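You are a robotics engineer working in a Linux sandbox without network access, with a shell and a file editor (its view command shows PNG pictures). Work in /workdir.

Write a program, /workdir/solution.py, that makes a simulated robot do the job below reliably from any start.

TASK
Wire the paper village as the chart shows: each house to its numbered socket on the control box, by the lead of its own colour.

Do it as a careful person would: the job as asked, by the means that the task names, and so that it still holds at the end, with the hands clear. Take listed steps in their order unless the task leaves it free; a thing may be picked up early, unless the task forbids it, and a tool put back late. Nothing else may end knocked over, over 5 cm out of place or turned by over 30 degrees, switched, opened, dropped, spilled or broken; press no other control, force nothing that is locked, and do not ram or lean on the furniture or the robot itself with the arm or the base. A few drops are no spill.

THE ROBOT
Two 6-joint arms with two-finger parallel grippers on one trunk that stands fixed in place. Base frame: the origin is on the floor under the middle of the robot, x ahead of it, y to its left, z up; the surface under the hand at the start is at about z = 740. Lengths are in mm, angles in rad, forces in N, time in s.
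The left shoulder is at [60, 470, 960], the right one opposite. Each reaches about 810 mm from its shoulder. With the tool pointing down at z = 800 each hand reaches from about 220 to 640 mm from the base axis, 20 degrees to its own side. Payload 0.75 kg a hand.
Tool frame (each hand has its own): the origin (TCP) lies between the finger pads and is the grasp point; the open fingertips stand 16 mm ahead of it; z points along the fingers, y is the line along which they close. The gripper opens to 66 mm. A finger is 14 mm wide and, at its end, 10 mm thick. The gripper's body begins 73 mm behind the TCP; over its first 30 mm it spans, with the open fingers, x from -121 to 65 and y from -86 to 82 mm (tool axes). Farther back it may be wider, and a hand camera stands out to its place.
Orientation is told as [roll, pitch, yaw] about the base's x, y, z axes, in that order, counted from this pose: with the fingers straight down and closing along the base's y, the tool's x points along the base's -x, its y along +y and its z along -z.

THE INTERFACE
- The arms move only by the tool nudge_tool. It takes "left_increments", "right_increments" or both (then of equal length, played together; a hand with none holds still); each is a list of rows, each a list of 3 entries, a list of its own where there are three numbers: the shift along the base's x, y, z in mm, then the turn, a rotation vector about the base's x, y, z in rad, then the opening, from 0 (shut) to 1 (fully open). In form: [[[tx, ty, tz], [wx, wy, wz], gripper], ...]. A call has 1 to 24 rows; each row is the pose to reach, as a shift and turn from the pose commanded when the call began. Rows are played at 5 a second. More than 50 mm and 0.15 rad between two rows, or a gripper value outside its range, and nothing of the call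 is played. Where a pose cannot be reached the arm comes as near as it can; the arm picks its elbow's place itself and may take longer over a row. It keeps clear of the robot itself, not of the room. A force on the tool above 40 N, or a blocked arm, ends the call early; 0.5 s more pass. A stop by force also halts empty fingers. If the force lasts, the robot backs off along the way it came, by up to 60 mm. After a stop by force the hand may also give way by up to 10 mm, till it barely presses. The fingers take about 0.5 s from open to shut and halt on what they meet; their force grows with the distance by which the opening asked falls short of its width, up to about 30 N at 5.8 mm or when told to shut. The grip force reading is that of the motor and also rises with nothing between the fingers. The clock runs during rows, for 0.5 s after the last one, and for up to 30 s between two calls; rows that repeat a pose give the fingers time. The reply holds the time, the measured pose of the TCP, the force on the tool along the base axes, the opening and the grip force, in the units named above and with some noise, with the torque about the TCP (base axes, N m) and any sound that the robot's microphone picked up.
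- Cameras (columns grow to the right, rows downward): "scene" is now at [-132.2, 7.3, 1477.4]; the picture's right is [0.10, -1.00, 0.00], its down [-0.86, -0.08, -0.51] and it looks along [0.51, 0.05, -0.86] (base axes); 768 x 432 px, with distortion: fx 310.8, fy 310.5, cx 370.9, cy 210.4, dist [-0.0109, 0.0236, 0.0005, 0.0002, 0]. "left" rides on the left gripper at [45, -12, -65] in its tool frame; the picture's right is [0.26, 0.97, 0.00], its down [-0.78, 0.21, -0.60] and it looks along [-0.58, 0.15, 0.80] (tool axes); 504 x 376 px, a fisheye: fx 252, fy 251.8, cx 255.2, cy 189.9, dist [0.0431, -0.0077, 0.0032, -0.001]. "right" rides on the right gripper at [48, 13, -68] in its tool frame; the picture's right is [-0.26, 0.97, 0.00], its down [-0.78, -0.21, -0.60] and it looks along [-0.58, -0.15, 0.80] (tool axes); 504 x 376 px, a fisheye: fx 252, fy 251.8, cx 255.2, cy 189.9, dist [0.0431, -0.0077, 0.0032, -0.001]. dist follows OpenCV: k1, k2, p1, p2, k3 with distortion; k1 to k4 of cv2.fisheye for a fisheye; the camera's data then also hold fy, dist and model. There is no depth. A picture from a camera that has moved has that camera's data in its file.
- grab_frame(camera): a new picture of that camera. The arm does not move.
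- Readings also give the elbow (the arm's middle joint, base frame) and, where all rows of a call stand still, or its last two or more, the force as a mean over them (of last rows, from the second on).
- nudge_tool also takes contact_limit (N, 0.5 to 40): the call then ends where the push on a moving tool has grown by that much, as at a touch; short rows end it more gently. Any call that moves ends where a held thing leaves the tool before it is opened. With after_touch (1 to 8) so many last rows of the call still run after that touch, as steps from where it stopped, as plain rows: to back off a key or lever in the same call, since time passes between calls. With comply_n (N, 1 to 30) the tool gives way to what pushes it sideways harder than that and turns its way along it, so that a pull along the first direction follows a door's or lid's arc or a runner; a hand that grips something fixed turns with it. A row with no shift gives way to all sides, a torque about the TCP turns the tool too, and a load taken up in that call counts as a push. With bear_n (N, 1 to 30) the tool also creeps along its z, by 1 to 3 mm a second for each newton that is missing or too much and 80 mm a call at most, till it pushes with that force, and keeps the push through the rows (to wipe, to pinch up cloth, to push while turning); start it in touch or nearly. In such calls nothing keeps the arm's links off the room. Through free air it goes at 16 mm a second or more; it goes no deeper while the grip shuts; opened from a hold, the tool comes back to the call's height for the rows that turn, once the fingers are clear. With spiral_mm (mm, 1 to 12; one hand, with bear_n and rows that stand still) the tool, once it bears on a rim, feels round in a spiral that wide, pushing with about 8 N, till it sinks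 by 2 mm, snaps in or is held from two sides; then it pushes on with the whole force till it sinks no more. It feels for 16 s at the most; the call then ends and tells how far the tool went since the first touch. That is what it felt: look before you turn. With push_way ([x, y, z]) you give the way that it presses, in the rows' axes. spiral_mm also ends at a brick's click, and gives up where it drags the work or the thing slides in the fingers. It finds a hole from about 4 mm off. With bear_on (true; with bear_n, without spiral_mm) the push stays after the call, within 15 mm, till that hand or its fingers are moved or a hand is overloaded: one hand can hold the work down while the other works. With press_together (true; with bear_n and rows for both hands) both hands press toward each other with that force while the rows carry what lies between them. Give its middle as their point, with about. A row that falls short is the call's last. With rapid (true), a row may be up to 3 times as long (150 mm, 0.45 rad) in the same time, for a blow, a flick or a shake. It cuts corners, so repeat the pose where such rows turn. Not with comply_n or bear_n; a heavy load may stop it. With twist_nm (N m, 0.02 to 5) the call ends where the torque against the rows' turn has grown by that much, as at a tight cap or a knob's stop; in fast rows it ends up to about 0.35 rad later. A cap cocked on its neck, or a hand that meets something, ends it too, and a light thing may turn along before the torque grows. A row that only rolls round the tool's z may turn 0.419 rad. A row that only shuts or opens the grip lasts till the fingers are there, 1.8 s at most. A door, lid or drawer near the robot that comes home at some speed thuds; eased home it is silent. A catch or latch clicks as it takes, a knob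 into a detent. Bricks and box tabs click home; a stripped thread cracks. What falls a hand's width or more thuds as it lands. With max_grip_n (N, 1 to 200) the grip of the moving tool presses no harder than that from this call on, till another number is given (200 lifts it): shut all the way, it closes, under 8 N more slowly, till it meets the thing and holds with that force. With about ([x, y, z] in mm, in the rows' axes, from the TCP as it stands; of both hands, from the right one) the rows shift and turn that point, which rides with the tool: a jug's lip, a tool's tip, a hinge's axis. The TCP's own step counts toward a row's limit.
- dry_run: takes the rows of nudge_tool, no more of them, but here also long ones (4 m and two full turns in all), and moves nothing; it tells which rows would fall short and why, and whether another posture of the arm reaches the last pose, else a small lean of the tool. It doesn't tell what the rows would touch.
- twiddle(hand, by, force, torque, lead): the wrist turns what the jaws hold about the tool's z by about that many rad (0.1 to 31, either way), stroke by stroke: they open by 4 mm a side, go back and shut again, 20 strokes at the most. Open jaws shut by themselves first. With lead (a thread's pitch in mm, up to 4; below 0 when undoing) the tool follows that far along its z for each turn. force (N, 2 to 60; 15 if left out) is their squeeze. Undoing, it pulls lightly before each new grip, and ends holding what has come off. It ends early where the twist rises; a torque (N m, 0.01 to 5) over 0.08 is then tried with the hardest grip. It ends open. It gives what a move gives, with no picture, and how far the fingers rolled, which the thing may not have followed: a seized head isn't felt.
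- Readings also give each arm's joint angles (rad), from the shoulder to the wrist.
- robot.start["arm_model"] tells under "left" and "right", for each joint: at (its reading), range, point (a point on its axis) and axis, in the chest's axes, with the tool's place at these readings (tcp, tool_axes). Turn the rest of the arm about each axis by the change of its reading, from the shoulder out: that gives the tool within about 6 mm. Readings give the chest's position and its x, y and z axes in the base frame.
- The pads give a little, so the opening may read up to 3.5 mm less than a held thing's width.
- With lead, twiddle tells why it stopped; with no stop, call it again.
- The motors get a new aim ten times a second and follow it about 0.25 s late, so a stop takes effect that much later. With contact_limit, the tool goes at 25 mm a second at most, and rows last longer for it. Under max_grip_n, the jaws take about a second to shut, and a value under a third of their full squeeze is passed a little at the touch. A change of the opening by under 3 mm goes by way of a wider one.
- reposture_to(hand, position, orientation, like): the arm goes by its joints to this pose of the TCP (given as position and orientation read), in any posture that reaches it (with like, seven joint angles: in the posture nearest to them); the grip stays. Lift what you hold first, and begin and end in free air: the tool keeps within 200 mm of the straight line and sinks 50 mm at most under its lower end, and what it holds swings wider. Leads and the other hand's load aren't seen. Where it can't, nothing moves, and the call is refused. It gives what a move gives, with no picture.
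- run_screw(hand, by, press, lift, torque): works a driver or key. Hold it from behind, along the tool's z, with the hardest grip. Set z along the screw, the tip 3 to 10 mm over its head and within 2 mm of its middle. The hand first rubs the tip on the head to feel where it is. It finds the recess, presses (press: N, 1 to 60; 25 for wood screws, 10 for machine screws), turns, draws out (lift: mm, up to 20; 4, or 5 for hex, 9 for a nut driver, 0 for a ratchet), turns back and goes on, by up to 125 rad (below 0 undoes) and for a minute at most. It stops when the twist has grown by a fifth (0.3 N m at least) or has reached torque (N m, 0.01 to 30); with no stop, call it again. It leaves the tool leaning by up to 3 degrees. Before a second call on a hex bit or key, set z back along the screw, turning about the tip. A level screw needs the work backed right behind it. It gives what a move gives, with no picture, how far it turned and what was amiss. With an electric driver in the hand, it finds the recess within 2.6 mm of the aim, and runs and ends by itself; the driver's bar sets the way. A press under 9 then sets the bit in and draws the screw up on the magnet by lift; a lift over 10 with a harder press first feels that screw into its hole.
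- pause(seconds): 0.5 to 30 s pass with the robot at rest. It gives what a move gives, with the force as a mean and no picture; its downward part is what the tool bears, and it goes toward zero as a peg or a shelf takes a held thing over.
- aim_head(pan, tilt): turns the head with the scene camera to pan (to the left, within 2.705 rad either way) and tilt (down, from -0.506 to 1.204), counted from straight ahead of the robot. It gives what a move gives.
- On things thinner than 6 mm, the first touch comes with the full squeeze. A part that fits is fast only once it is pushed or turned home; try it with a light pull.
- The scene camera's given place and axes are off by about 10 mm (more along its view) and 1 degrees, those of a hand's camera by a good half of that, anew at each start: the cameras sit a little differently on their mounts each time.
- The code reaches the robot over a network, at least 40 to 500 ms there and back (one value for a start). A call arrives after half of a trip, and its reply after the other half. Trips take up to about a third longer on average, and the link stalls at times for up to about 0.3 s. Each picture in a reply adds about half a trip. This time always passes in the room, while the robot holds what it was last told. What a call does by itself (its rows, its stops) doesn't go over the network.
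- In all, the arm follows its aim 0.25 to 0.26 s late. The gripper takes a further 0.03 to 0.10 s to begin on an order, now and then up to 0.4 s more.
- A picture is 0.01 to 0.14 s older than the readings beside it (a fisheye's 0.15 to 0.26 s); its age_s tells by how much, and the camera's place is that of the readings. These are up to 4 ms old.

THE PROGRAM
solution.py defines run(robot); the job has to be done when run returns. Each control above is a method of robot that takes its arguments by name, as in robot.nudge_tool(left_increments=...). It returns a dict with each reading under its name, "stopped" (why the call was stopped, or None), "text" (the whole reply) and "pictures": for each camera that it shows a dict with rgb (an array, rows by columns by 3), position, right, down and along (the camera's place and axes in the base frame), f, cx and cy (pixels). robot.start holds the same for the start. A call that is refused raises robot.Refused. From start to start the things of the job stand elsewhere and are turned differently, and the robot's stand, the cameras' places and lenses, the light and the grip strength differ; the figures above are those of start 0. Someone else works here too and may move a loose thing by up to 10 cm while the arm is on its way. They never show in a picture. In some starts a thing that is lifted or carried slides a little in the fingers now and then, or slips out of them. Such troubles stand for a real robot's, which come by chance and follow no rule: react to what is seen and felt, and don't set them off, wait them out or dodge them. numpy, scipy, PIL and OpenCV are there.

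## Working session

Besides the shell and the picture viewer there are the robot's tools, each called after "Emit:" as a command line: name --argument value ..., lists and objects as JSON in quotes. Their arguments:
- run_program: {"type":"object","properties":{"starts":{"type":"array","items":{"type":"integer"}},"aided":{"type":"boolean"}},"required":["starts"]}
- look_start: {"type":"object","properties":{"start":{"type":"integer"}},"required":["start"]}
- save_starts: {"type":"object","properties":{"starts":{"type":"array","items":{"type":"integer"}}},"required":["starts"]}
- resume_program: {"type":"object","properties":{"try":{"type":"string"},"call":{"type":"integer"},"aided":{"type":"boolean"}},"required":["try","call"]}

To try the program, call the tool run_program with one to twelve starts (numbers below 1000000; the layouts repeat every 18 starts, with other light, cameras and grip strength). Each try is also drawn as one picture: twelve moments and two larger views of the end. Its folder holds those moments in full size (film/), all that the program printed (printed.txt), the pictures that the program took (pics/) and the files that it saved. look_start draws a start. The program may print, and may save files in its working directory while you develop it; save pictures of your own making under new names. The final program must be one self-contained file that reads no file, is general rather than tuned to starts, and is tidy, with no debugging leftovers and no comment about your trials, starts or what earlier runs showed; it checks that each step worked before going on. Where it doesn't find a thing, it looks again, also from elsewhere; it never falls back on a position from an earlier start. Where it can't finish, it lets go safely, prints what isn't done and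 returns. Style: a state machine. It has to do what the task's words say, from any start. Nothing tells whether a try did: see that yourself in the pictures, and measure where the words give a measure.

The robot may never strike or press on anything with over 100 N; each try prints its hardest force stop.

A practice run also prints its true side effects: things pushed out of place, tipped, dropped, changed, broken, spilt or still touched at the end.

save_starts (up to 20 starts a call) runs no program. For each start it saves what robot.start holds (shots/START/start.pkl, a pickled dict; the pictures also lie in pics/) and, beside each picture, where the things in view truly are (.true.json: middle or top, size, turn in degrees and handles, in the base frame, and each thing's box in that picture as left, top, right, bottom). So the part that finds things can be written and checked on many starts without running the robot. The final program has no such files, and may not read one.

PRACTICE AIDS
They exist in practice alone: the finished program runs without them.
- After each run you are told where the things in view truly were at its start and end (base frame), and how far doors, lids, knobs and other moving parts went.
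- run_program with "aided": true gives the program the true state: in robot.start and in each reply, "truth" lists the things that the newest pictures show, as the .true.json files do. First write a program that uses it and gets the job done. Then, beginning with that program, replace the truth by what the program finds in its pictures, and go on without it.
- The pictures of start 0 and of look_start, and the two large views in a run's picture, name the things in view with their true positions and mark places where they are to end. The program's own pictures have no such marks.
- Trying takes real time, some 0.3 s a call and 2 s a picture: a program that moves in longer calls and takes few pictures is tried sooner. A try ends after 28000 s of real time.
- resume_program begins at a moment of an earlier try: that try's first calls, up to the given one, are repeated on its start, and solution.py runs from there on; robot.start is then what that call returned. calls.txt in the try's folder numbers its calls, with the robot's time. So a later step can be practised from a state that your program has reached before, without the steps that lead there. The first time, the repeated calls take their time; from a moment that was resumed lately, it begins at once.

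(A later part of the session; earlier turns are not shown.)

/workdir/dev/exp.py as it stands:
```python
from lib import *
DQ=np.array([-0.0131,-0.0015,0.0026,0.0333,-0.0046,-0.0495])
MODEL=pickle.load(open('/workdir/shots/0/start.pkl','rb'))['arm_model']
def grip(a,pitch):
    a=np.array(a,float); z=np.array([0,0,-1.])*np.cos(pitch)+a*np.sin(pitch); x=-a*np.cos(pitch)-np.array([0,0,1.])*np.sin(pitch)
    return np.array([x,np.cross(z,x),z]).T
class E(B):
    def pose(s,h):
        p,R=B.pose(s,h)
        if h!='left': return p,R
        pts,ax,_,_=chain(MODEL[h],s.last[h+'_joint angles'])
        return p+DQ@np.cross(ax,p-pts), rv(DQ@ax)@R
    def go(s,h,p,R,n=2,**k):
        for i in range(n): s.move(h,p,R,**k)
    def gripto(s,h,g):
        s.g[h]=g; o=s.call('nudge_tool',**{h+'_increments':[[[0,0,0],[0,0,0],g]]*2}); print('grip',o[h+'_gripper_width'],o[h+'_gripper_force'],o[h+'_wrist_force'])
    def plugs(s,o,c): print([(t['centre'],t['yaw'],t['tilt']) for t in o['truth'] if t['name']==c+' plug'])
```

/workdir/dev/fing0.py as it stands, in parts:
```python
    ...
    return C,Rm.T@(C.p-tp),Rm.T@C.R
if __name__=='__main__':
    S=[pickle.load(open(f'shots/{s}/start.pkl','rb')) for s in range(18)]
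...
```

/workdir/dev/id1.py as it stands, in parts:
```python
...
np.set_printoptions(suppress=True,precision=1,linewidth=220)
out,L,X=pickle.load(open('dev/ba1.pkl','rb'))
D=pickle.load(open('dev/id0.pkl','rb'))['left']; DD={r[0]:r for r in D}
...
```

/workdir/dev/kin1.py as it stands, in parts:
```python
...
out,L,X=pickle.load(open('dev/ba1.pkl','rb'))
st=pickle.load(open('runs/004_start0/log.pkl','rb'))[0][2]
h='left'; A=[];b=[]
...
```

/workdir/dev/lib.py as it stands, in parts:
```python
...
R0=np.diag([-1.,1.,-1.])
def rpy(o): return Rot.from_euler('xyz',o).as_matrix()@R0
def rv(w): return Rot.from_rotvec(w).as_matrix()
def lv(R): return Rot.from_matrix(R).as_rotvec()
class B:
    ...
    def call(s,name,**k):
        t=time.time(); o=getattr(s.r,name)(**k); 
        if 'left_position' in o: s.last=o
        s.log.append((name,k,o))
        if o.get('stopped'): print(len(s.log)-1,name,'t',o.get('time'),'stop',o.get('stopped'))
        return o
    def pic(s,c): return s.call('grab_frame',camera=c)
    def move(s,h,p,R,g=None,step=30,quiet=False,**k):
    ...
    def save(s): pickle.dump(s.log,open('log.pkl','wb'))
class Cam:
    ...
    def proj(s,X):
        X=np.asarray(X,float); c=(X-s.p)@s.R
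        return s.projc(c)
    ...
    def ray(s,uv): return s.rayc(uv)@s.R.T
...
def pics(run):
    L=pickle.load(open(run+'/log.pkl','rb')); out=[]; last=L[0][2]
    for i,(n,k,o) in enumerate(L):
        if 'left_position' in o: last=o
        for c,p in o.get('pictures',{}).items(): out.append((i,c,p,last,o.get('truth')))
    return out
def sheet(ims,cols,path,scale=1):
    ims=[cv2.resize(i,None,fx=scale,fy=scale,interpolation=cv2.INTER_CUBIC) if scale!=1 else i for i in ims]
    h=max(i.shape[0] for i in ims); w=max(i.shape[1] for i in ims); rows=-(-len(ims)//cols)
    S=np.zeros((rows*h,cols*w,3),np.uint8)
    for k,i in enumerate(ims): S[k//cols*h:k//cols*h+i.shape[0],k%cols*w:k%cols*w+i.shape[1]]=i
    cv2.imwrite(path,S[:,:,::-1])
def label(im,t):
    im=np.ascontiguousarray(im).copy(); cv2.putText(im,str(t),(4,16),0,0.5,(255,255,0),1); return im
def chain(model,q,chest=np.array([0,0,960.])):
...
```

```bash
cd /workdir; cat > dev/id2.py <<'EOF'
import sys; sys.path.insert(0,'dev')
from lib import *
np.set_printoptions(suppress=True,precision=2,linewidth=220)
L=pickle.load(open('runs/007_start0/log.pkl','rb')); M=L[0][2]['arm_model']
IDX=[0,1,3,4,5,6]
def ik(m,p,R,q):
    q=np.array(q,float)
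    for _ in range(6):
        pts,ax,t,Rt=chain(m,q); J=np.vstack([np.cross(ax,t-pts).T,ax.T]); q[IDX]+=np.linalg.solve(J,np.r_[p-t,lv(R@Rt.T)])
    return q[IDX],J
for h in ('left','right'):
    o=L[0][2]; cp=np.array(o[h+'_position']); cR=rpy(o[h+'_orientation']); A=[];b=[];T=[];AT=[]; lag=[]; Q=[]; N=[]; QC=[]
    for i,(n,k,o) in enumerate(L):
        if n=='nudge_tool': r=k[h+'_increments'][-1]; cp=cp+r[0]; cR=rv(r[1])@cR
        if h+'_position' not in o or i<3: continue
        p=np.array(o[h+'_position']); R=rpy(o[h+'_orientation']); q=o[h+'_joint angles']
        qm,J=ik(M[h],p,R,q); qc,_=ik(M[h],cp,cR,q); J[:3]/=1000
        G=np.linalg.inv(J.T); lag.append(qc-qm); Q.append(qm); N.append(n); QC.append(qc)
        if n=='pause':
            A.append(np.hstack([-G[:3]*(qc-qm),np.eye(3)])); b.append(o[h+'_mean force']); AT.append(np.hstack([-G[3:]*(qc-qm),np.eye(3)])); T.append(o[h+'_torque'])
    A=np.vstack(A); b=np.concatenate(b); x=np.linalg.lstsq(A,b,rcond=None)[0]; print(h,x,(b-A@x).reshape(-1,3).std(0),b.reshape(-1,3).std(0))
    A=np.vstack(AT); b=np.concatenate(T); x=np.linalg.lstsq(A,b,rcond=None)[0]; print(h,x,(b-A@x).reshape(-1,3).std(0),b.reshape(-1,3).std(0))
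    lag=np.array(lag)*1e3; Q=np.array(Q)*1e3; dQ=np.diff(Q,axis=0); nz=np.array(N[1:])=='nudge_tool'
    for j in range(6):
        up=lag[1:,j][(dQ[:,j]>3)&nz]; dn=lag[1:,j][(dQ[:,j]<-3)&nz]; print(j,'up %.1f+-%.1f (%d) dn %.1f+-%.1f (%d)'%(up.mean(),up.std(),len(up),dn.mean(),dn.std(),len(dn)),'pause drift sd %.2f'%dQ[~nz,j].std())
EOF
python3 dev/id2.py
```

```text
left [ 39.28  83.44  76.39   0.16 -63.95   9.1    8.1  -11.19  -3.45] [1.06 1.53 0.72] [2.55 4.12 1.92]
left [ 1.94 -1.88  6.18 -0.01 -1.09  2.49  0.14  0.11  0.06] [0.04 0.04 0.04] [0.06 0.04 0.05]
0 up 5.1+-1.6 (12) dn -4.9+-2.5 (8) pause drift sd 0.44
1 up 23.9+-1.5 (13) dn -4.4+-1.9 (11) pause drift sd 0.75
2 up -23.5+-4.0 (24) dn -40.0+-2.5 (21) pause drift sd 1.70
3 up 7.6+-2.9 (19) dn 4.1+-3.8 (17) pause drift sd 1.42
4 up 18.2+-3.8 (30) dn 15.0+-3.8 (28) pause drift sd 1.88
5 up 2.4+-4.2 (22) dn -5.6+-2.8 (22) pause drift sd 1.50
right [ 23.48 101.35  64.32 -12.88   5.99   8.17   5.76   4.95  -2.98] [1.01 0.83 0.92] [2.55 2.18 2.27]
right [-1.14 -2.88  7.67 -0.26  2.76  0.41 -0.1   0.11 -0.05] [0.05 0.04 0.06] [0.06 0.04 0.06]
0 up 5.9+-2.0 (18) dn -4.1+-1.5 (20) pause drift sd 0.72
1 up 21.5+-2.3 (15) dn 0.1+-2.0 (13) pause drift sd 0.66
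2 up -13.0+-2.9 (24) dn -27.7+-2.5 (22) pause drift sd 1.08
3 up 7.5+-6.5 (31) dn 3.0+-7.4 (31) pause drift sd 2.56
4 up 10.9+-2.8 (27) dn 6.2+-2.8 (29) pause drift sd 1.60
5 up 1.7+-8.3 (31) dn -8.7+-7.0 (36) pause drift sd 2.66
```

```bash
cd /workdir; cat > dev/rect0.py <<'EOF'
import sys; sys.path.insert(0,'dev')
from lib import *
out,L,X=pickle.load(open('dev/ba1.pkl','rb'))
P=[q for q in pics('runs/004_start0') if q[1]!='scene' and q[0]>0]
CC={}
for q,o in zip(P,out):
    C=Cam(q[2]); C.p=o[2]; C.R=o[3]; CC[q[0]]=C
def rect(C,o,a,b,na,nb,s):
    u,v=np.meshgrid(np.arange(int(na*s))/s,np.arange(int(nb*s))/s)
    U=C.proj(np.array(o)+u[...,None]*np.array(a)+v[...,None]*np.array(b)).astype(np.float32)
    return cv2.remap(C.rgb,U[...,0],U[...,1],cv2.INTER_CUBIC)
def grid(im,a0,da,b0,db,s,step=10):
    im=im.copy()
    for k in range(0,int(im.shape[1]/s),step):
        cv2.line(im,(int(k*s),0),(int(k*s),6),(0,255,0),1)
        if k%(2*step)==0: cv2.putText(im,str(a0+da*k),(int(k*s),16),0,0.35,(0,255,0),1)
    for k in range(0,int(im.shape[0]/s),step):
        cv2.line(im,(0,int(k*s)),(6,int(k*s)),(0,255,0),1); cv2.putText(im,str(b0+db*k),(8,int(k*s)+4),0,0.35,(0,255,0),1)
    return im
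if __name__=='__main__':
    ims=[]
    for i,y0 in ((5,340),(9,230),(42,110),(36,-90),(34,-200),(30,-310)):
        ims.append(grid(rect(CC[i],[470.6,y0,900],[0,-1,0],[0,0,-1],125 if i!=42 else 125,170,4),y0,-1,900,-1,4))
    sheet(ims,3,'dev/v/a.png')
EOF
python3 dev/rect0.py
```

```text
(no output)
```

View /workdir/dev/v/a.png

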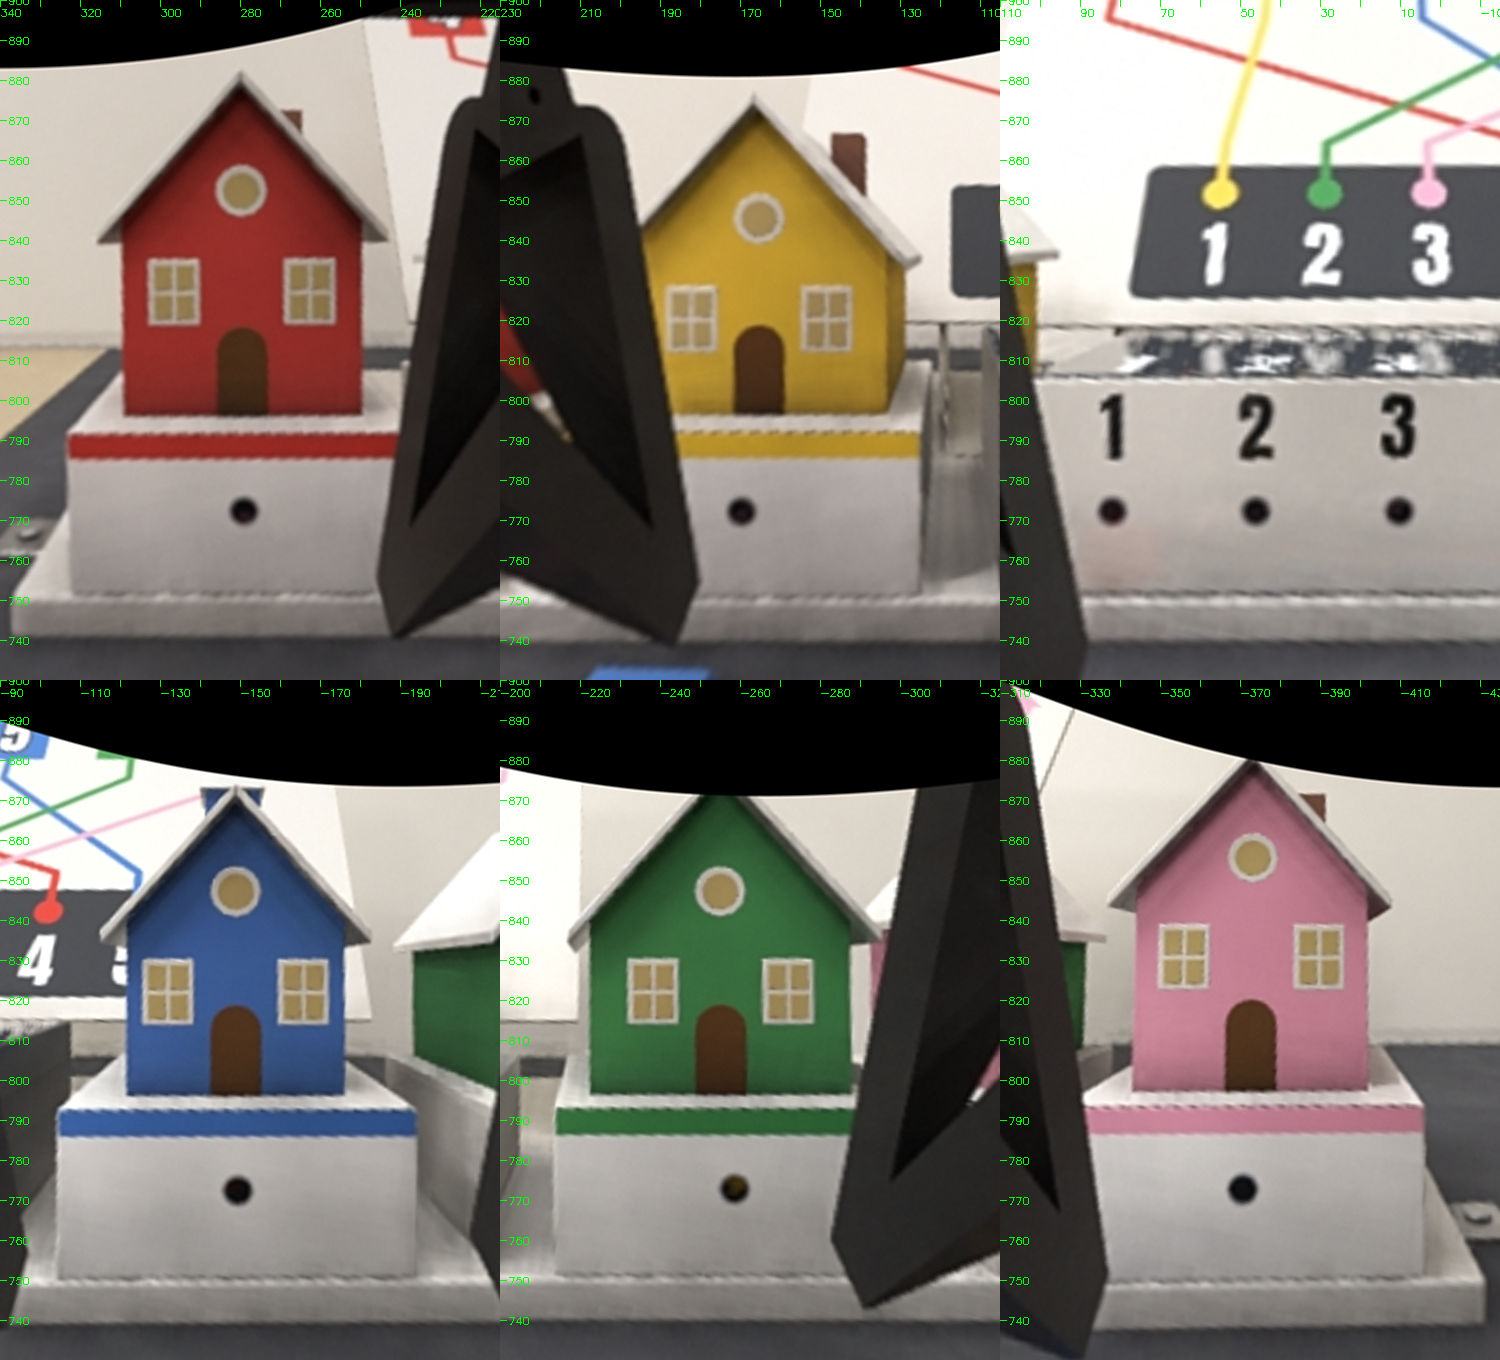

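```bash
cd /workdir; cat > dev/tri0.py <<'EOF'
import sys; sys.path.insert(0,'dev')
from lib import *
np.set_printoptions(suppress=True,precision=1,linewidth=220)
def tri(L):
    A=np.zeros((3,3)); b=np.zeros(3)
    for C,uv in L:
        r=C.ray(uv); M=np.eye(3)-np.outer(r,r); A+=M; b+=M@C.p
    X=np.linalg.solve(A,b); return X,[np.round(np.linalg.norm(C.proj(X)-uv),1) for C,uv in L]
if __name__=='__main__':
    S=[Cam(pickle.load(open(f'shots/{s}/start.pkl','rb'))['pictures']['scene']) for s in range(18)]
    print(tri([(S[5],(581,118)),(S[15],(526,84)),(S[12],(506,335)),(S[0],(676,268))]))
    print(tri([(S[5],(747,205)),(S[15],(684,142)),(S[9],(740,374)),(S[14],(724,396)),(S[4],(649,343)),(S[16],(654,156))]))
    from rect0 import CC
    ims=[label(cv2.resize(CC[i].rgb[::-1,::-1],None,fx=1.5,fy=1.5),i) for i in (44,27,52)]
    P=pics('runs/005_start0'); ims.append(cv2.resize([p for i,c,p,l,t in P if c=='scene' and i>0][0]['rgb'][0:250,50:428],None,fx=2,fy=2))
    sheet(ims,2,'dev/v/a.png')
EOF
python3 dev/tri0.py
```

```text
(array([ 175.6, -607.2,  836.9]), [np.float64(9.0), np.float64(3.8), np.float64(10.0), np.float64(8.8)])
(array([-247.5, -621.9,  819.7]), [np.float64(8.9), np.float64(4.0), np.float64(12.9), np.float64(11.7), np.float64(8.7), np.float64(0.8)])
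```

View /workdir/dev/v/a.png

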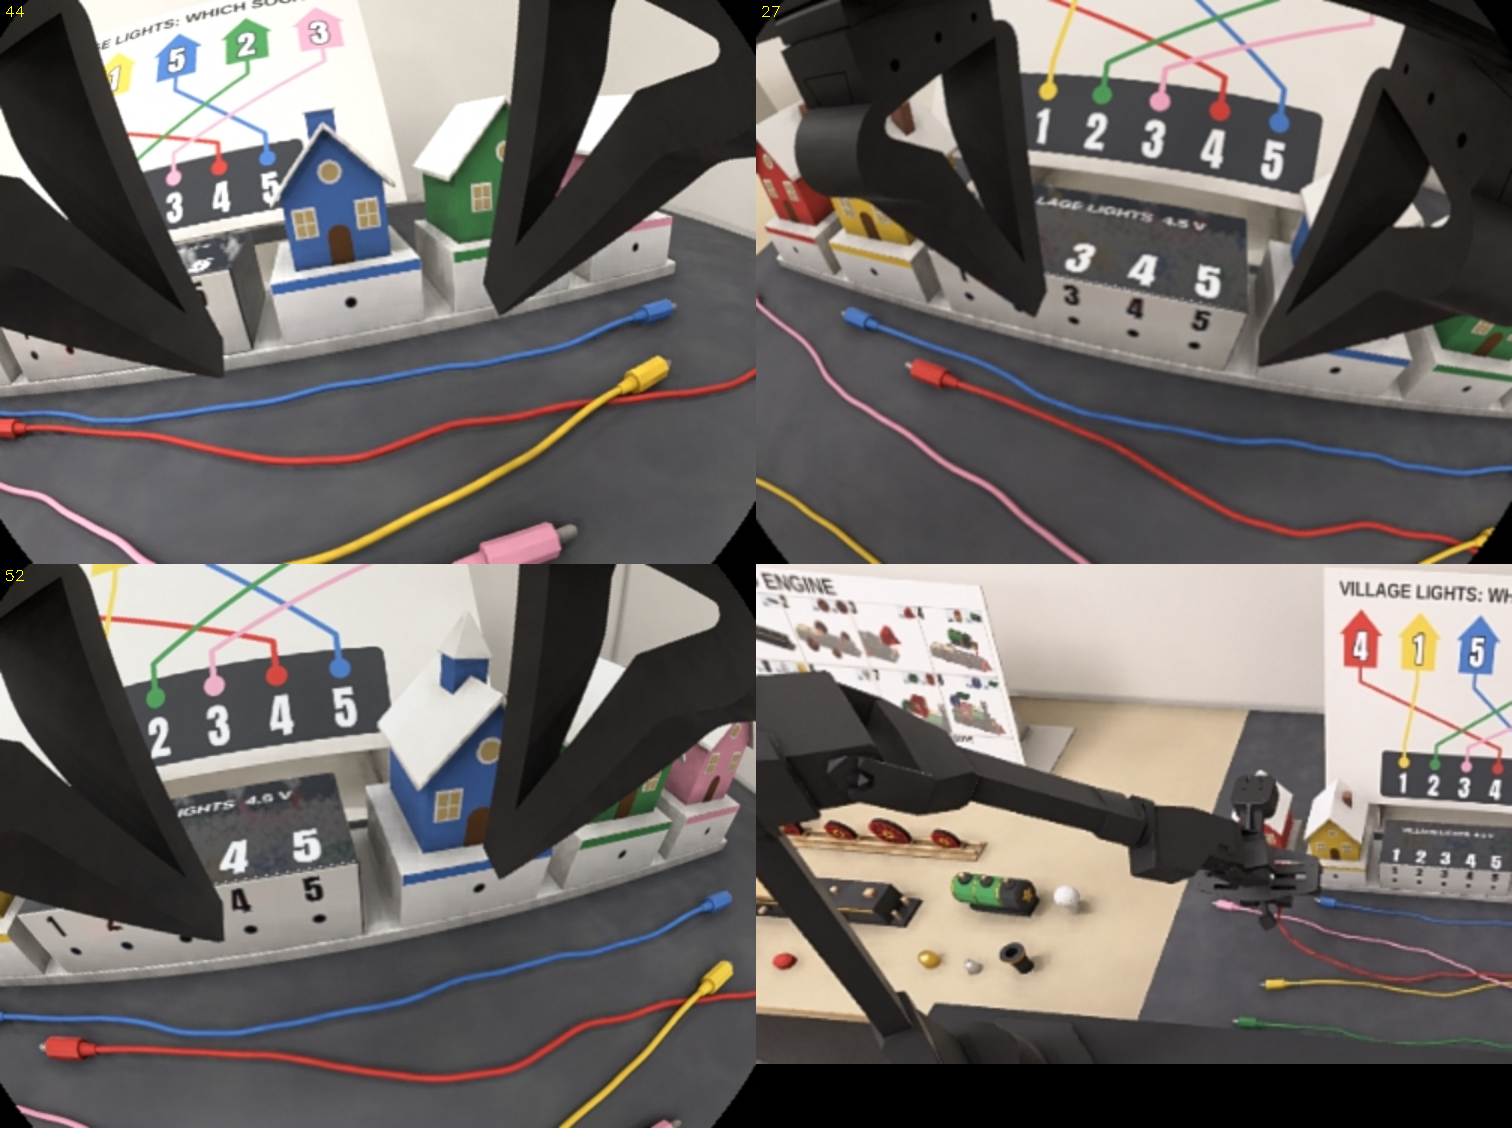

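```bash
cd /workdir; cat > solution.py <<'EOF'
import sys; sys.path.insert(0,'/workdir/dev')
from exp import *
def run(robot):
    b=E(robot)
    b.move('right',[350,-150,900],R0,g=0.3); b.move('right',[350,-150,900],R0)
    R=grip([0,-1,0],np.radians(62))
    b.move('left',[350,250,1020],R0)
    b.go('left',[350,60,940],R); b.pic('left')
    b.go('right',[350,-150,900],rpy([0,0,-np.pi/2])); b.pic('left')
    b.go('right',[350,-150,900],rpy([0,0,np.pi/2])); b.pic('left')
    b.go('left',[350,0,900],R); b.pic('left')
    b.go('right',[350,-150,900],R0); b.pic('left')
    b.go('right',[350,-350,1000],R0)
    # close views of plugs
    for p,Rr in (([300,229,775],grip([1,0,0],0.1)),([300,229,800],grip([1,0,0],-0.3)),([292,229,785],grip([0,1,0],0.2))):
        b.move('left',[p[0],p[1],900],Rr); b.go('left',p,Rr); b.pic('left')
    b.move('left',[330,250,900],R0)
    for g in (1,0.6,0.3,0):
        b.move('left',[400,60,930],grip([1,0,0],0.9),g=g); b.gripto('left',g); b.pic('left')
    # reach near the plate
    b.move('left',[300,250,900],grip([0,1,0],0.35),g=0.35)
    p,Rc=B.pose(b,'left')
    for x in (260,240,225,200):
      for roll in (0,10,20):
        Rr=rv([0,np.radians(roll),0])@grip([0,1,0],0.35); t=np.array([x,250,746])-Rr[:,2]*12
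        o=b.call('dry_run',left_increments=[[list(t-p),list(lv(Rr@Rc.T)),0.35]]); print(x,roll,o['text'])
    b.save()
EOF
```

```text
(no output)
```

Emit:
run_program --starts '[0]' --aided true

```text
start 0: the program ran to its end; ended at 72 s after 58 calls; force stops 0; side effects: none; picture: runs/008_start0/film.png
truly, at the start (base frame, mm): green lead middle [228.0, -10.0, 743.0]; green plug middle [230.0, 253.0, 746.0], turned 0.0 degrees; green plug middle [226.0, -273.0, 746.0], turned 0.0 degrees; red lead middle [382.0, -164.0, 743.0]; red plug middle [422.0, 94.0, 746.0], turned -1.0 degrees; red plug middle [331.0, -421.0, 746.0], turned -11.0 degrees; pink lead middle [370.0, 73.0, 743.0]; pink plug middle [421.0, 330.0, 747.0], turned -9.0 degrees; pink plug middle [316.0, -182.0, 746.0], turned -2.0 degrees; yellow lead middle [323.0, -30.0, 743.0]; yellow plug middle [292.0, 229.0, 746.0], turned 10.0 degrees; yellow plug middle [372.0, -288.0, 746.0], turned 6.0 degrees; blue lead middle [432.0, -84.0, 743.0]; blue plug middle [443.0, 179.0, 746.0], turned -1.0 degrees; blue plug middle [421.0, -346.0, 746.0], turned -2.0 degrees; wiring chart middle [683.0, -10.0, 903.0], turned -91.0 degrees
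truly, at the end (base frame, mm): green lead middle [228.0, -10.0, 743.0]; green plug middle [230.0, 253.0, 746.0], turned 0.0 degrees; green plug middle [226.0, -273.0, 746.0], turned 0.0 degrees; red lead middle [382.0, -164.0, 743.0]; red plug middle [422.0, 94.0, 746.0], turned -1.0 degrees; red plug middle [331.0, -421.0, 746.0], turned -11.0 degrees; pink lead middle [370.0, 73.0, 743.0]; pink plug middle [421.0, 330.0, 747.0], turned -9.0 degrees; pink plug middle [316.0, -182.0, 746.0], turned -2.0 degrees; yellow lead middle [323.0, -30.0, 743.0]; yellow plug middle [292.0, 229.0, 746.0], turned 10.0 degrees; yellow plug middle [372.0, -288.0, 746.0], turned 6.0 degrees; blue lead middle [432.0, -84.0, 743.0]; blue plug middle [443.0, 179.0, 746.0], turned -1.0 degrees; blue plug middle [421.0, -346.0, 746.0], turned -2.0 degrees; smoke puff middle [395.0, 555.0, 764.0], turned -90.0 degrees
2]
31 left [291.6 229.2 784.4] err [-0.4  0.2 -0.6] [ 0.2 -0.2  0.2] F [-0.1, 1.7, 1.8] q [0.897, 0.408, 0.0, 2.046, -0.208, 0.853, 2.632]
33 left [323.3 248.4 889.7] err [ -6.7  -1.6 -10.3] [-1.7  1.9 -0.4] F [0.4, -0.7, -3.5] q [0.688, 0.115, 0.0, 2.025, 0.019, 1.014, 0.689]
34 left [407.4  69.7 927.8] err [ 7.4  9.7 -2.2] [2.  0.4 0.6] F [-2.3, 6.1, 0.9] q [1.143, 0.468, 0.0, 1.618, -1.101, 0.96, 1.785]
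grip 66.0 0.0 [-1.7, 5.6, 0.6]
37 left [400.6  60.4 927.9] err [ 0.6  0.4 -2.1] [ 0.2  0.  -0. ] F [-0.2, 2.3, 0.8] q [1.162, 0.471, 0.0, 1.614, -1.11, 0.951, 1.82]
grip 40.6 0.1 [-0.9, 2.3, 0.3]
40 left [400.4  60.5 928. ] err [ 0.4  0.5 -2. ] [0.2 0.1 0.2] F [-1.4, 2.6, -0.8] q [1.162, 0.471, 0.0, 1.613, -1.108, 0.955, 1.822]
grip 20.2 0.1 [-0.6, 1.7, -1.3]
43 left [400.1  59.8 928.8] err [ 0.1 -0.2 -1.2] [0.1 0.  0.1] F [0.7, 2.7, -0.9] q [1.162, 0.471, 0.0, 1.613, -1.108, 0.955, 1.82]
grip 0.0 23.7 [-0.4, 1.7, -1.2]
46 left [293.5 238.7 909. ] err [ -6.5 -11.3   9. ] [ 2.9  0.4 -0.2] F [3.2, -4.8, -1.3] q [0.935, 0.229, 0.0, 1.848, -0.271, 1.4, 2.618]
260 0 every row is in reach
260 10 every row is in reach
260 20 every row is in reach
240 0 left hand would fall short: row 1 (row 1: the arm would meet the robot's body; short by 15.0 mm and 0.0 rad; no clear posture reaches the last pose from here; it does with the tool turned by [-0.192, 0.175, 0.052] rad about the base axes)
240 10 every row is in reach
240 20 every row is in reach
225 0 left hand would fall short: row 1 (row 1: the arm would meet the robot's body; short by 19.0 mm and 0.0 rad; no clear posture reaches the last pose from here; it does with the tool turned by [-0.192, 0.175, 0.052] rad about the base axes)
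225 10 left hand would fall short: row 1 (row 1: the arm would meet the robot's body; short by 5.0 mm and 0.0 rad; no clear posture reaches the last pose from here; it does with the tool turned by [-0.262, 0.0, 0.035] rad about the base axes)
225 20 every row is in reach
200 0 left hand would fall short: row 1 (row 1: the arm would meet the robot's body; short by 29.0 mm and 0.017 rad; no clear posture reaches the last pose from here; it does with the tool turned by [0.0, 0.489, 0.175] rad about the base axes)
200 10 left hand would fall short: row 1 (row 1: the arm would meet the robot's body; short by 14.0 mm and 0.017 rad; no clear posture reaches the last pose from here; it does with the tool turned by [0.017, 0.244, 0.087] rad about the base axes)
200 20 every row is in reach
```

```bash
cd /workdir; cat > dev/hand0.py <<'EOF'
import sys; sys.path.insert(0,'dev')
from lib import *
from rect0 import rect,grid
P=[q for q in pics('runs/008_start0') if q[0]>0]
ims=[]
for i,c,p,l,t in (P[0],P[1],P[4]):
    C=Cam(p); tp=np.array(l['right_position']); 
    # left camera error from the survey fit
    Rm=rpy(l['left_orientation']); C.p=C.p+Rm@[7.5,5,-14.7]
    from exp import DQ,MODEL
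    pts,ax,_,_=chain(MODEL['left'],l['left_joint angles']); C.p=C.p+DQ@np.cross(ax,C.p-pts); C.R=rv(DQ@ax)@C.R
    im=rect(C,tp+[140,0,190],[-1,0,0],[0,0,-1],250,220,2); im=(255*(im/255.)**0.6).astype(np.uint8)
    ims.append(grid(im,140,-1,190,-1,2))
sheet(ims,3,'dev/v/a.png')
sheet([label(q[2]['rgb'][::-1,::-1],q[0]) for q in P[5:11]],3,'dev/v/b.png')
EOF
python3 dev/hand0.py
```

```text
(no output)
```

View /workdir/dev/v/a.png

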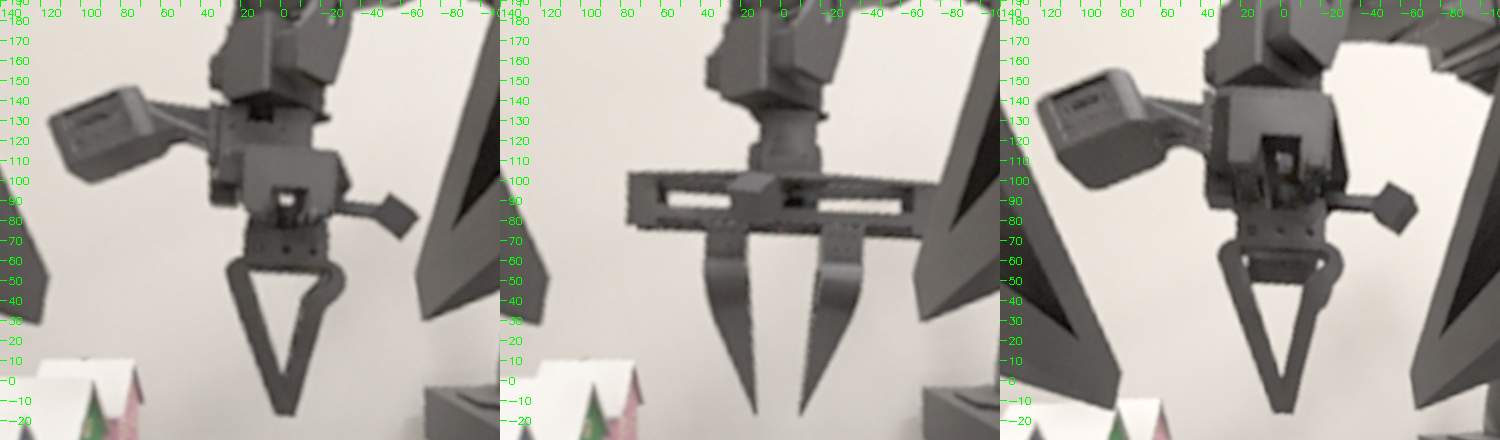

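View /workdir/dev/v/b.png

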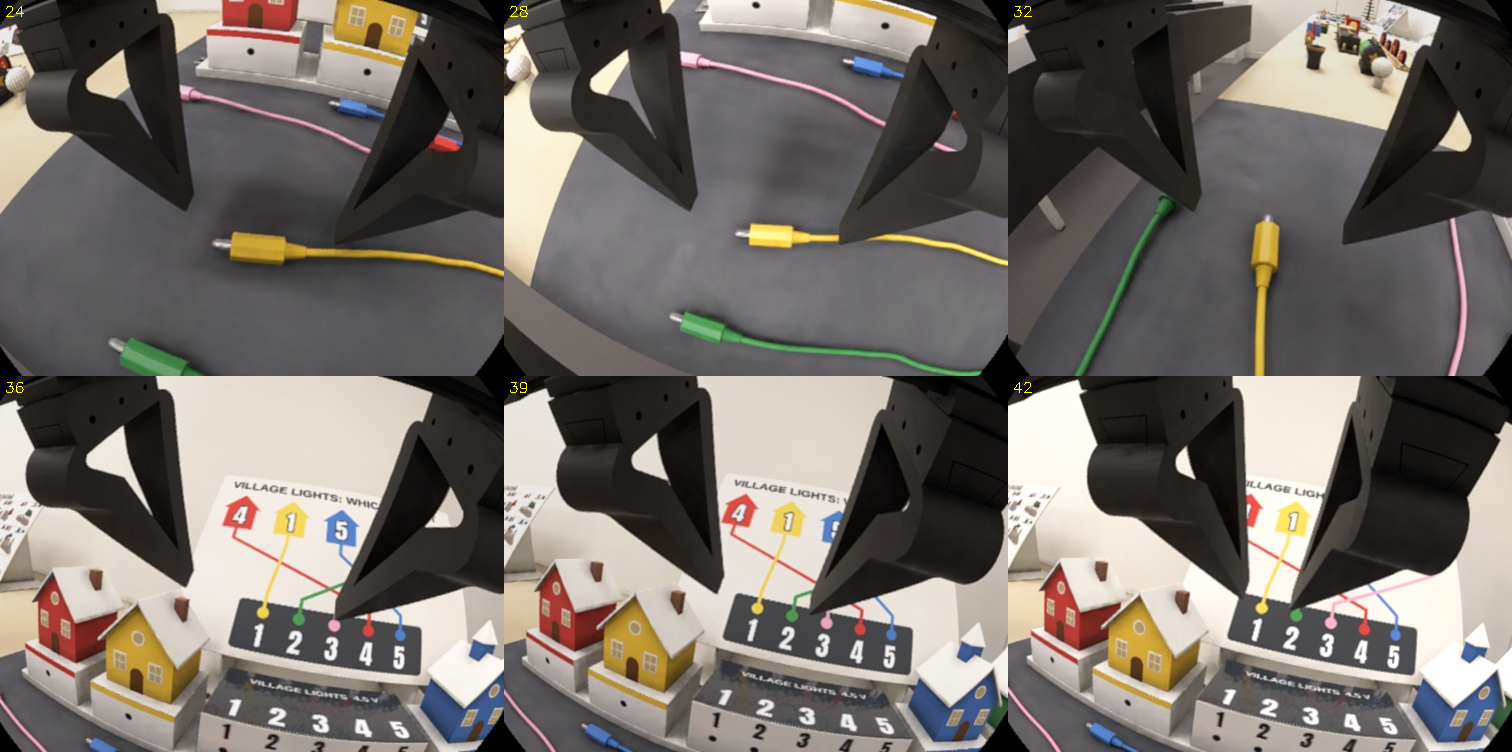

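```bash
cd /workdir; cat > dev/plug0.py <<'EOF'
import sys; sys.path.insert(0,'dev')
from lib import *
from rect0 import rect,grid,CC
from tri0 import tri
from exp import DQ,MODEL
P=[q for q in pics('runs/008_start0') if q[0]>0]
def cor(p,l):
    C=Cam(p); Rm=rpy(l['left_orientation']); C.p=C.p+Rm@[8,5,-14.5]
    pts,ax,_,_=chain(MODEL['left'],l['left_joint angles']); C.p=C.p+DQ@np.cross(ax,C.p-pts); C.R=rv(DQ@ax)@C.R; return C
ims=[]
a=np.radians(10); d=np.array([-np.sin(a),np.cos(a),0]); c=np.array([292,229,746.3])
for q in P[5:8]:
    C=cor(q[2],q[3]); n=C.p-c; n-=d*(n@d); n/=np.linalg.norm(n); e=np.cross(d,n)
    ims.append(grid(rect(C,c+d*30+e*15,-d,-e,70,30,10),30,-1,15,-1,10,5))
    print(C.p-c)
C=CC[30]; c=np.array([421,-346,746.3]); a=np.radians(-2); d=-np.array([-np.sin(a),np.cos(a),0]); n=C.p-c; n-=d*(n@d); n/=np.linalg.norm(n); e=np.cross(d,n)
ims.append(grid(rect(C,c+d*30+e*15,-d,-e,70,30,10),30,-1,15,-1,10,5)); print(C.p-c)
sheet(ims,2,'dev/v/a.png')
f=lambda u,v:(503-u,375-v)
print(tri([(cor(P[8][2],P[8][3]),f(484,622-376)),(CC[52],f(466/1.5,45/1.5))]))
EOF
python3 dev/plug0.py
```

```text
[-53.2  -6.9 101.8]
[-20.   -5.4 142.8]
[  4.9 -68.5 104. ]
[-86.8 -46.5  94.1]
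(array([ 534.2, -155.4,  906.2]), [np.float64(0.3), np.float64(0.3)])
```

View /workdir/dev/v/a.png

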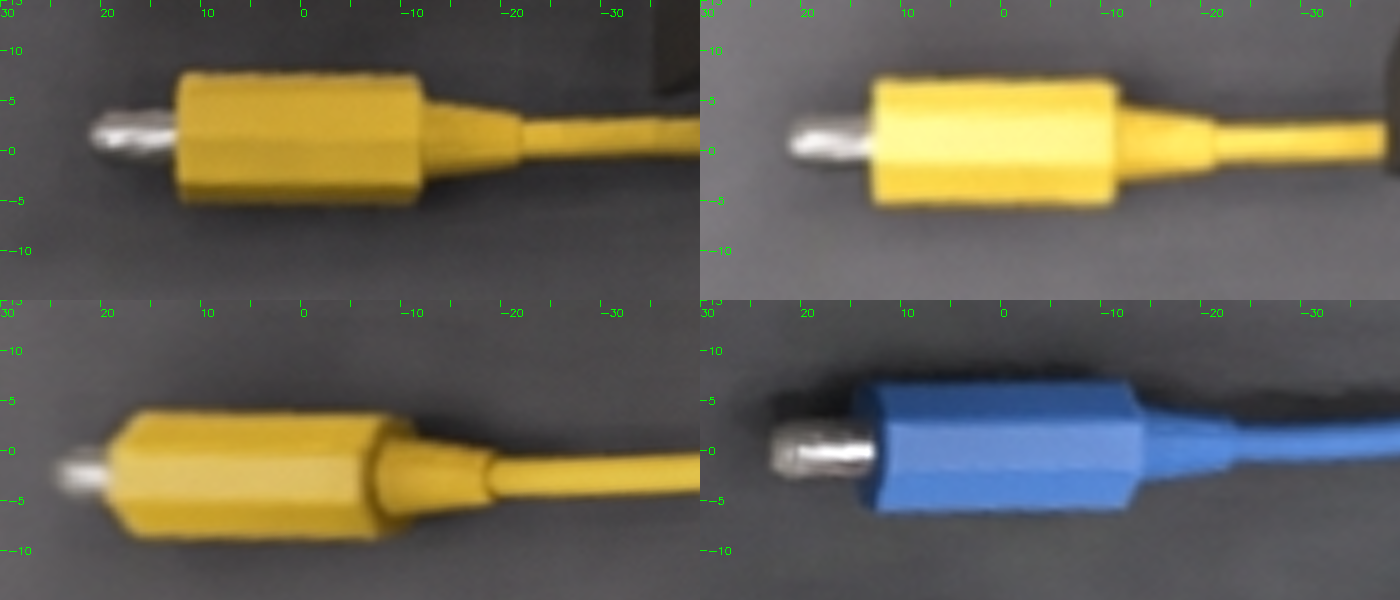

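```bash
cd /workdir; python3 -c "
import sys; sys.path.insert(0,'dev')
from lib import *
P=pics('runs/005_start0')+pics('runs/006_start0')[3:]
ims=[]
for i,c,p,l,t in P:
    if c=='left' and i in (17,21,28,34,14,16,20,22):
        im=p['rgb'][::-1,::-1][140:270,205:325]
        ims.append(label(cv2.resize((255*(im/255.)**0.7).astype(np.uint8),None,fx=3.2,fy=3.2,interpolation=cv2.INTER_CUBIC),i))
sheet(ims[:8],4,f'dev/v/a.png')
"
```

```text
(no output)
```

View /workdir/dev/v/a.png

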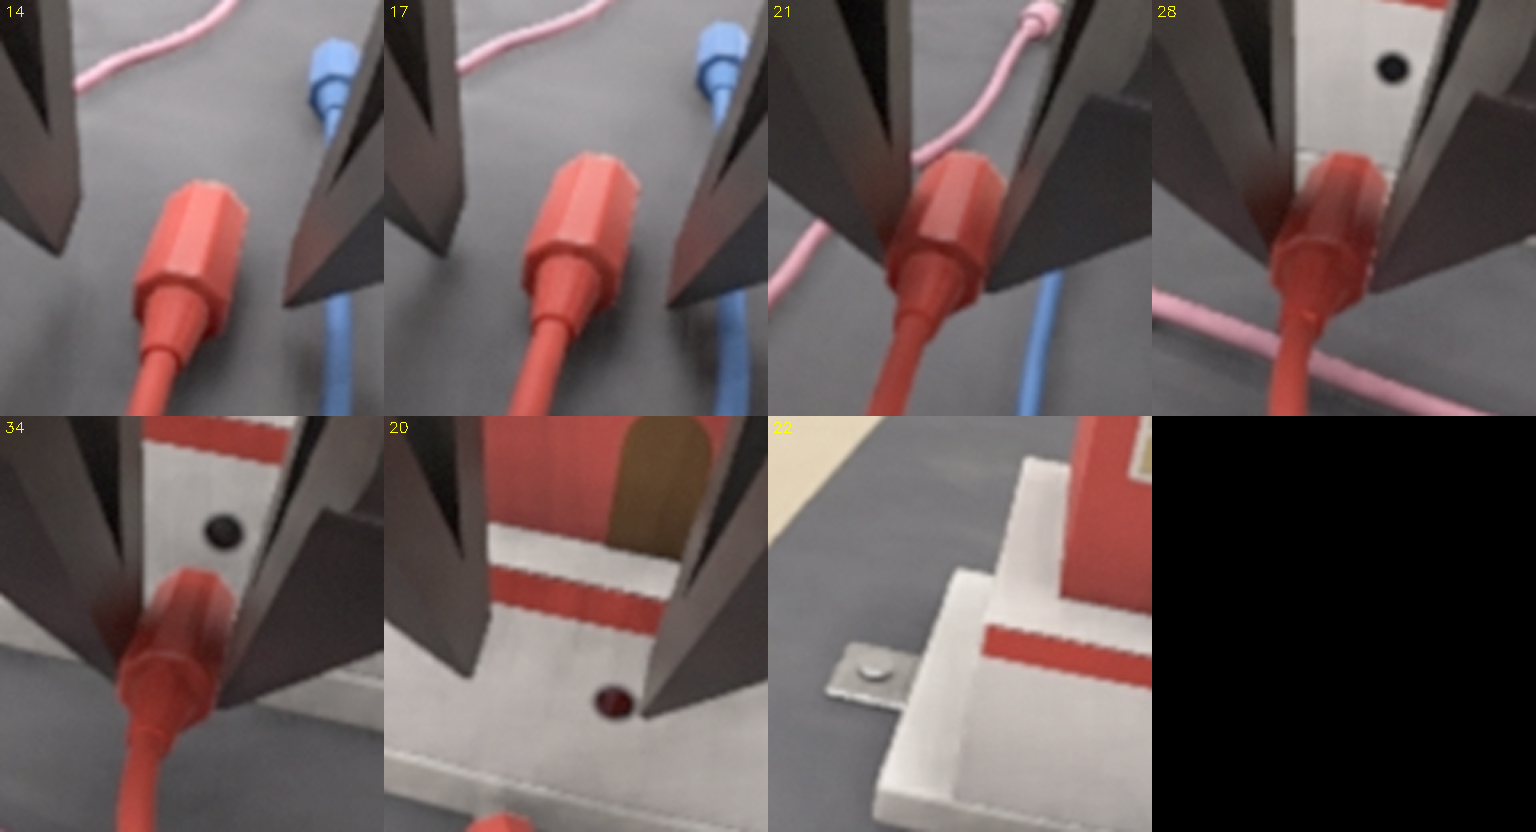

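```bash
cd /workdir; cat > dev/ctl.py <<'EOF'
from lib import *
from exp import DQ,grip
JOINTS=[0,1,3,4,5,6]
def turn(w):
    return cv2.Rodrigues(np.asarray(w,float))[0]
class Chain:
    def __init__(s,m,chest):
        s.at=np.array(m['at'])[JOINTS]; s.pt=np.array(m['point'])[JOINTS]+chest; a=np.array(m['axis'])[JOINTS]; s.ax=a/np.linalg.norm(a,axis=1)[:,None]
        s.tcp=np.array(m['tcp'])+chest; u,_,v=np.linalg.svd(np.array(m['tool_axes']).T); s.R=u@v
    def fk(s,q):
        A=np.eye(3); t=np.zeros(3); P=[]; X=[]
        for j in range(6):
            P.append(A@s.pt[j]+t); X.append(A@s.ax[j]); Rj=turn(s.ax[j]*(q[j]-s.at[j])); t=t+A@(s.pt[j]-Rj@s.pt[j]); A=A@Rj
        p=A@s.tcp+t; X=np.array(X)
        return p,A@s.R,np.vstack([np.cross(X,p-np.array(P)).T,X.T])
    def ik(s,p,R,q):
        q=np.array(q,float); W=np.r_[1,1,1,200,200,200.]
        for _ in range(40):
            t,Rt,J=s.fk(q); e=np.r_[p-t,lv(R@Rt.T)]*W; J=J*W[:,None]
            if abs(e).max()<0.01: break
            d=np.linalg.solve(J.T@J+np.eye(6)*4,J.T@e); q+=d*min(1,0.3/abs(d).max())
        return q
class Arm:
    def __init__(s,b,h,dq):
        s.b=b; s.h=h; s.c=Chain(b.r.start['arm_model'][h],np.array([0,0,960.])); s.dq=dq
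        s.play=np.array([.0055,.0125,.008,.002,.0025,.004]); s.lag=np.zeros(6); s.g=1.; s.read()
    def read(s):
        o=s.b.last; s.q=s.c.ik(np.array(o[s.h+'_position']),rpy(o[s.h+'_orientation']),np.array(o[s.h+'_joint angles'])[JOINTS])
        s.p,s.R,s.J=s.c.fk(s.q+s.dq); s.F=np.array(o.get(s.h+'_mean force',o[s.h+'_wrist_force']))
    def move(s,p,R,step=30,hold=1,anchor=True,extra=0,**k):
        s.read(); q0=s.q; qt=s.c.ik(p,R,q0+s.dq)-s.dq; d=qt-q0
        dist=np.linalg.norm(p-s.p); ang=np.linalg.norm(lv(R@s.R.T)); far=dist>25 or ang>0.1
        dend=d
        if far: dend=qt+s.dq-s.c.ik(p+(s.p-p)*0.15,rv(lv(s.R@R.T)*0.15)@R,qt+s.dq)
        need=abs(dend)>np.array([.0005,.0005,.0007,.002,.002,.004])
        new=np.where(need,s.play*np.sign(dend),s.lag*0.7)
        p0,R0_,_=s.c.fk(q0+s.lag); p1,R1,_=s.c.fk(qt+new+extra)
        rows=[]; a=np.zeros(3); w=np.zeros(3)
        if not far:
            pa,Ra,_=s.c.fk(q0+new*0.9); a=pa-p0; w=lv(Ra@R0_.T); rows.append([list(a),list(w),s.g])
        A=p1-p0; W=lv(R1@R0_.T); n=int(min(22,max(1,np.ceil(np.linalg.norm(A-a)/step),np.ceil(np.linalg.norm(W-w)/0.12))))
        rows+=[[list(a+(A-a)*min(1,(i+1)/n)),list(w+(W-w)*min(1,(i+1)/n)),s.g] for i in range(n+hold)]
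        o=s.b.call('nudge_tool',**{s.h+'_increments':rows},**k); s.read()
        lag=qt+new+extra-s.q
        if anchor:
            went=(s.q-q0)*np.sign(dend)>0.001
            if not far:
                rev=went&need&(s.lag*new<-0.3*s.play**2); rev[3:]=False
                s.play=np.where(rev,np.clip(s.play+0.2*(qt-s.q)*np.sign(dend),0.002,0.025),s.play)
            lag=np.where(need&(went|far),s.play*np.sign(dend),np.clip(lag,-s.play,s.play))
        s.lag=lag
        return o
    def settle(s,p,R,tol=0.5,n=6,**k):
        es=[]
        for i in range(n):
            s.move(p,R,**k); e=s.p-p; es.append(np.round(e,1).tolist())
            if abs(e).max()<tol: break
        print('  settle',es,np.round(s.play[:3]*1e3,1))
    def grip(s,g,**k):
        s.g=g; o=s.b.call('nudge_tool',**{s.h+'_increments':[[[0,0,0],[0,0,0],g]]*2},**k); q=s.q; s.read(); s.lag=s.lag-(s.q-q); return o
def notes(o): return [l for l in o['text'].split('\n') if not l.startswith(('left_','right_','chest','head','time','left j','right j'))]
def tr(o,c): return [(t['centre'],t['yaw'],t['tilt']) for t in o.get('truth',[]) if t['name']==c+' plug']
EOF
cat > solution.py <<'EOF'
import sys; sys.path.insert(0,'/workdir/dev')
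from ctl import *
def run(robot):
    b=B(robot); A=Arm(b,'left',DQ)
    b.move('right',[330,-400,1000],R0)
    th=np.radians(20); a=np.array([0.,1,0]); ph=np.radians(33)
    R=rv(-a*ph)@grip(a,th); print(R)
    c=np.array([443,177,746.3]); zz=rv(-a*ph)@[0,0,-1.]
    tcp=c+zz*3-R[:,2]*16
    A.g=0.33
    A.move(tcp+[-60,0,150],R); A.settle(tcp+[-10,0,40],R); b.pic('left')
    A.settle(tcp+[0,0,8],R); b.pic('left')
    o=A.move(tcp+[0,0,-3],R,step=4,anchor=False); print('down',A.p-tcp,A.F); b.pic('left')
    o=A.grip(0); print('shut',A.p-tcp,A.F,o['left_gripper_width'],tr(o,'blue')); b.pic('left')
    A.move(tcp+[-30,0,45],R); print(tr(b.pic('left'),'blue'))
    a=np.array([1.,0,0]); R=grip(a,th); zz=np.array([0,0,-1.])
    hole=np.array([470.5,46.2,772.3]); tcp=hole-a*24+zz*3-R[:,2]*16
    A.move(tcp+[-60,0,30],R); A.settle(tcp+[-50,0,25],R); o=b.pic('left'); print(A.p,tr(o,'blue'))
    A.settle(tcp+[-14,0,0],R); o=b.pic('left'); print(A.p,tr(o,'blue'))
    A.settle(tcp+[-4,0,0],R); o=b.pic('left'); print(A.p,tr(o,'blue'))
    b.save()
EOF
```

```text
(no output)
```

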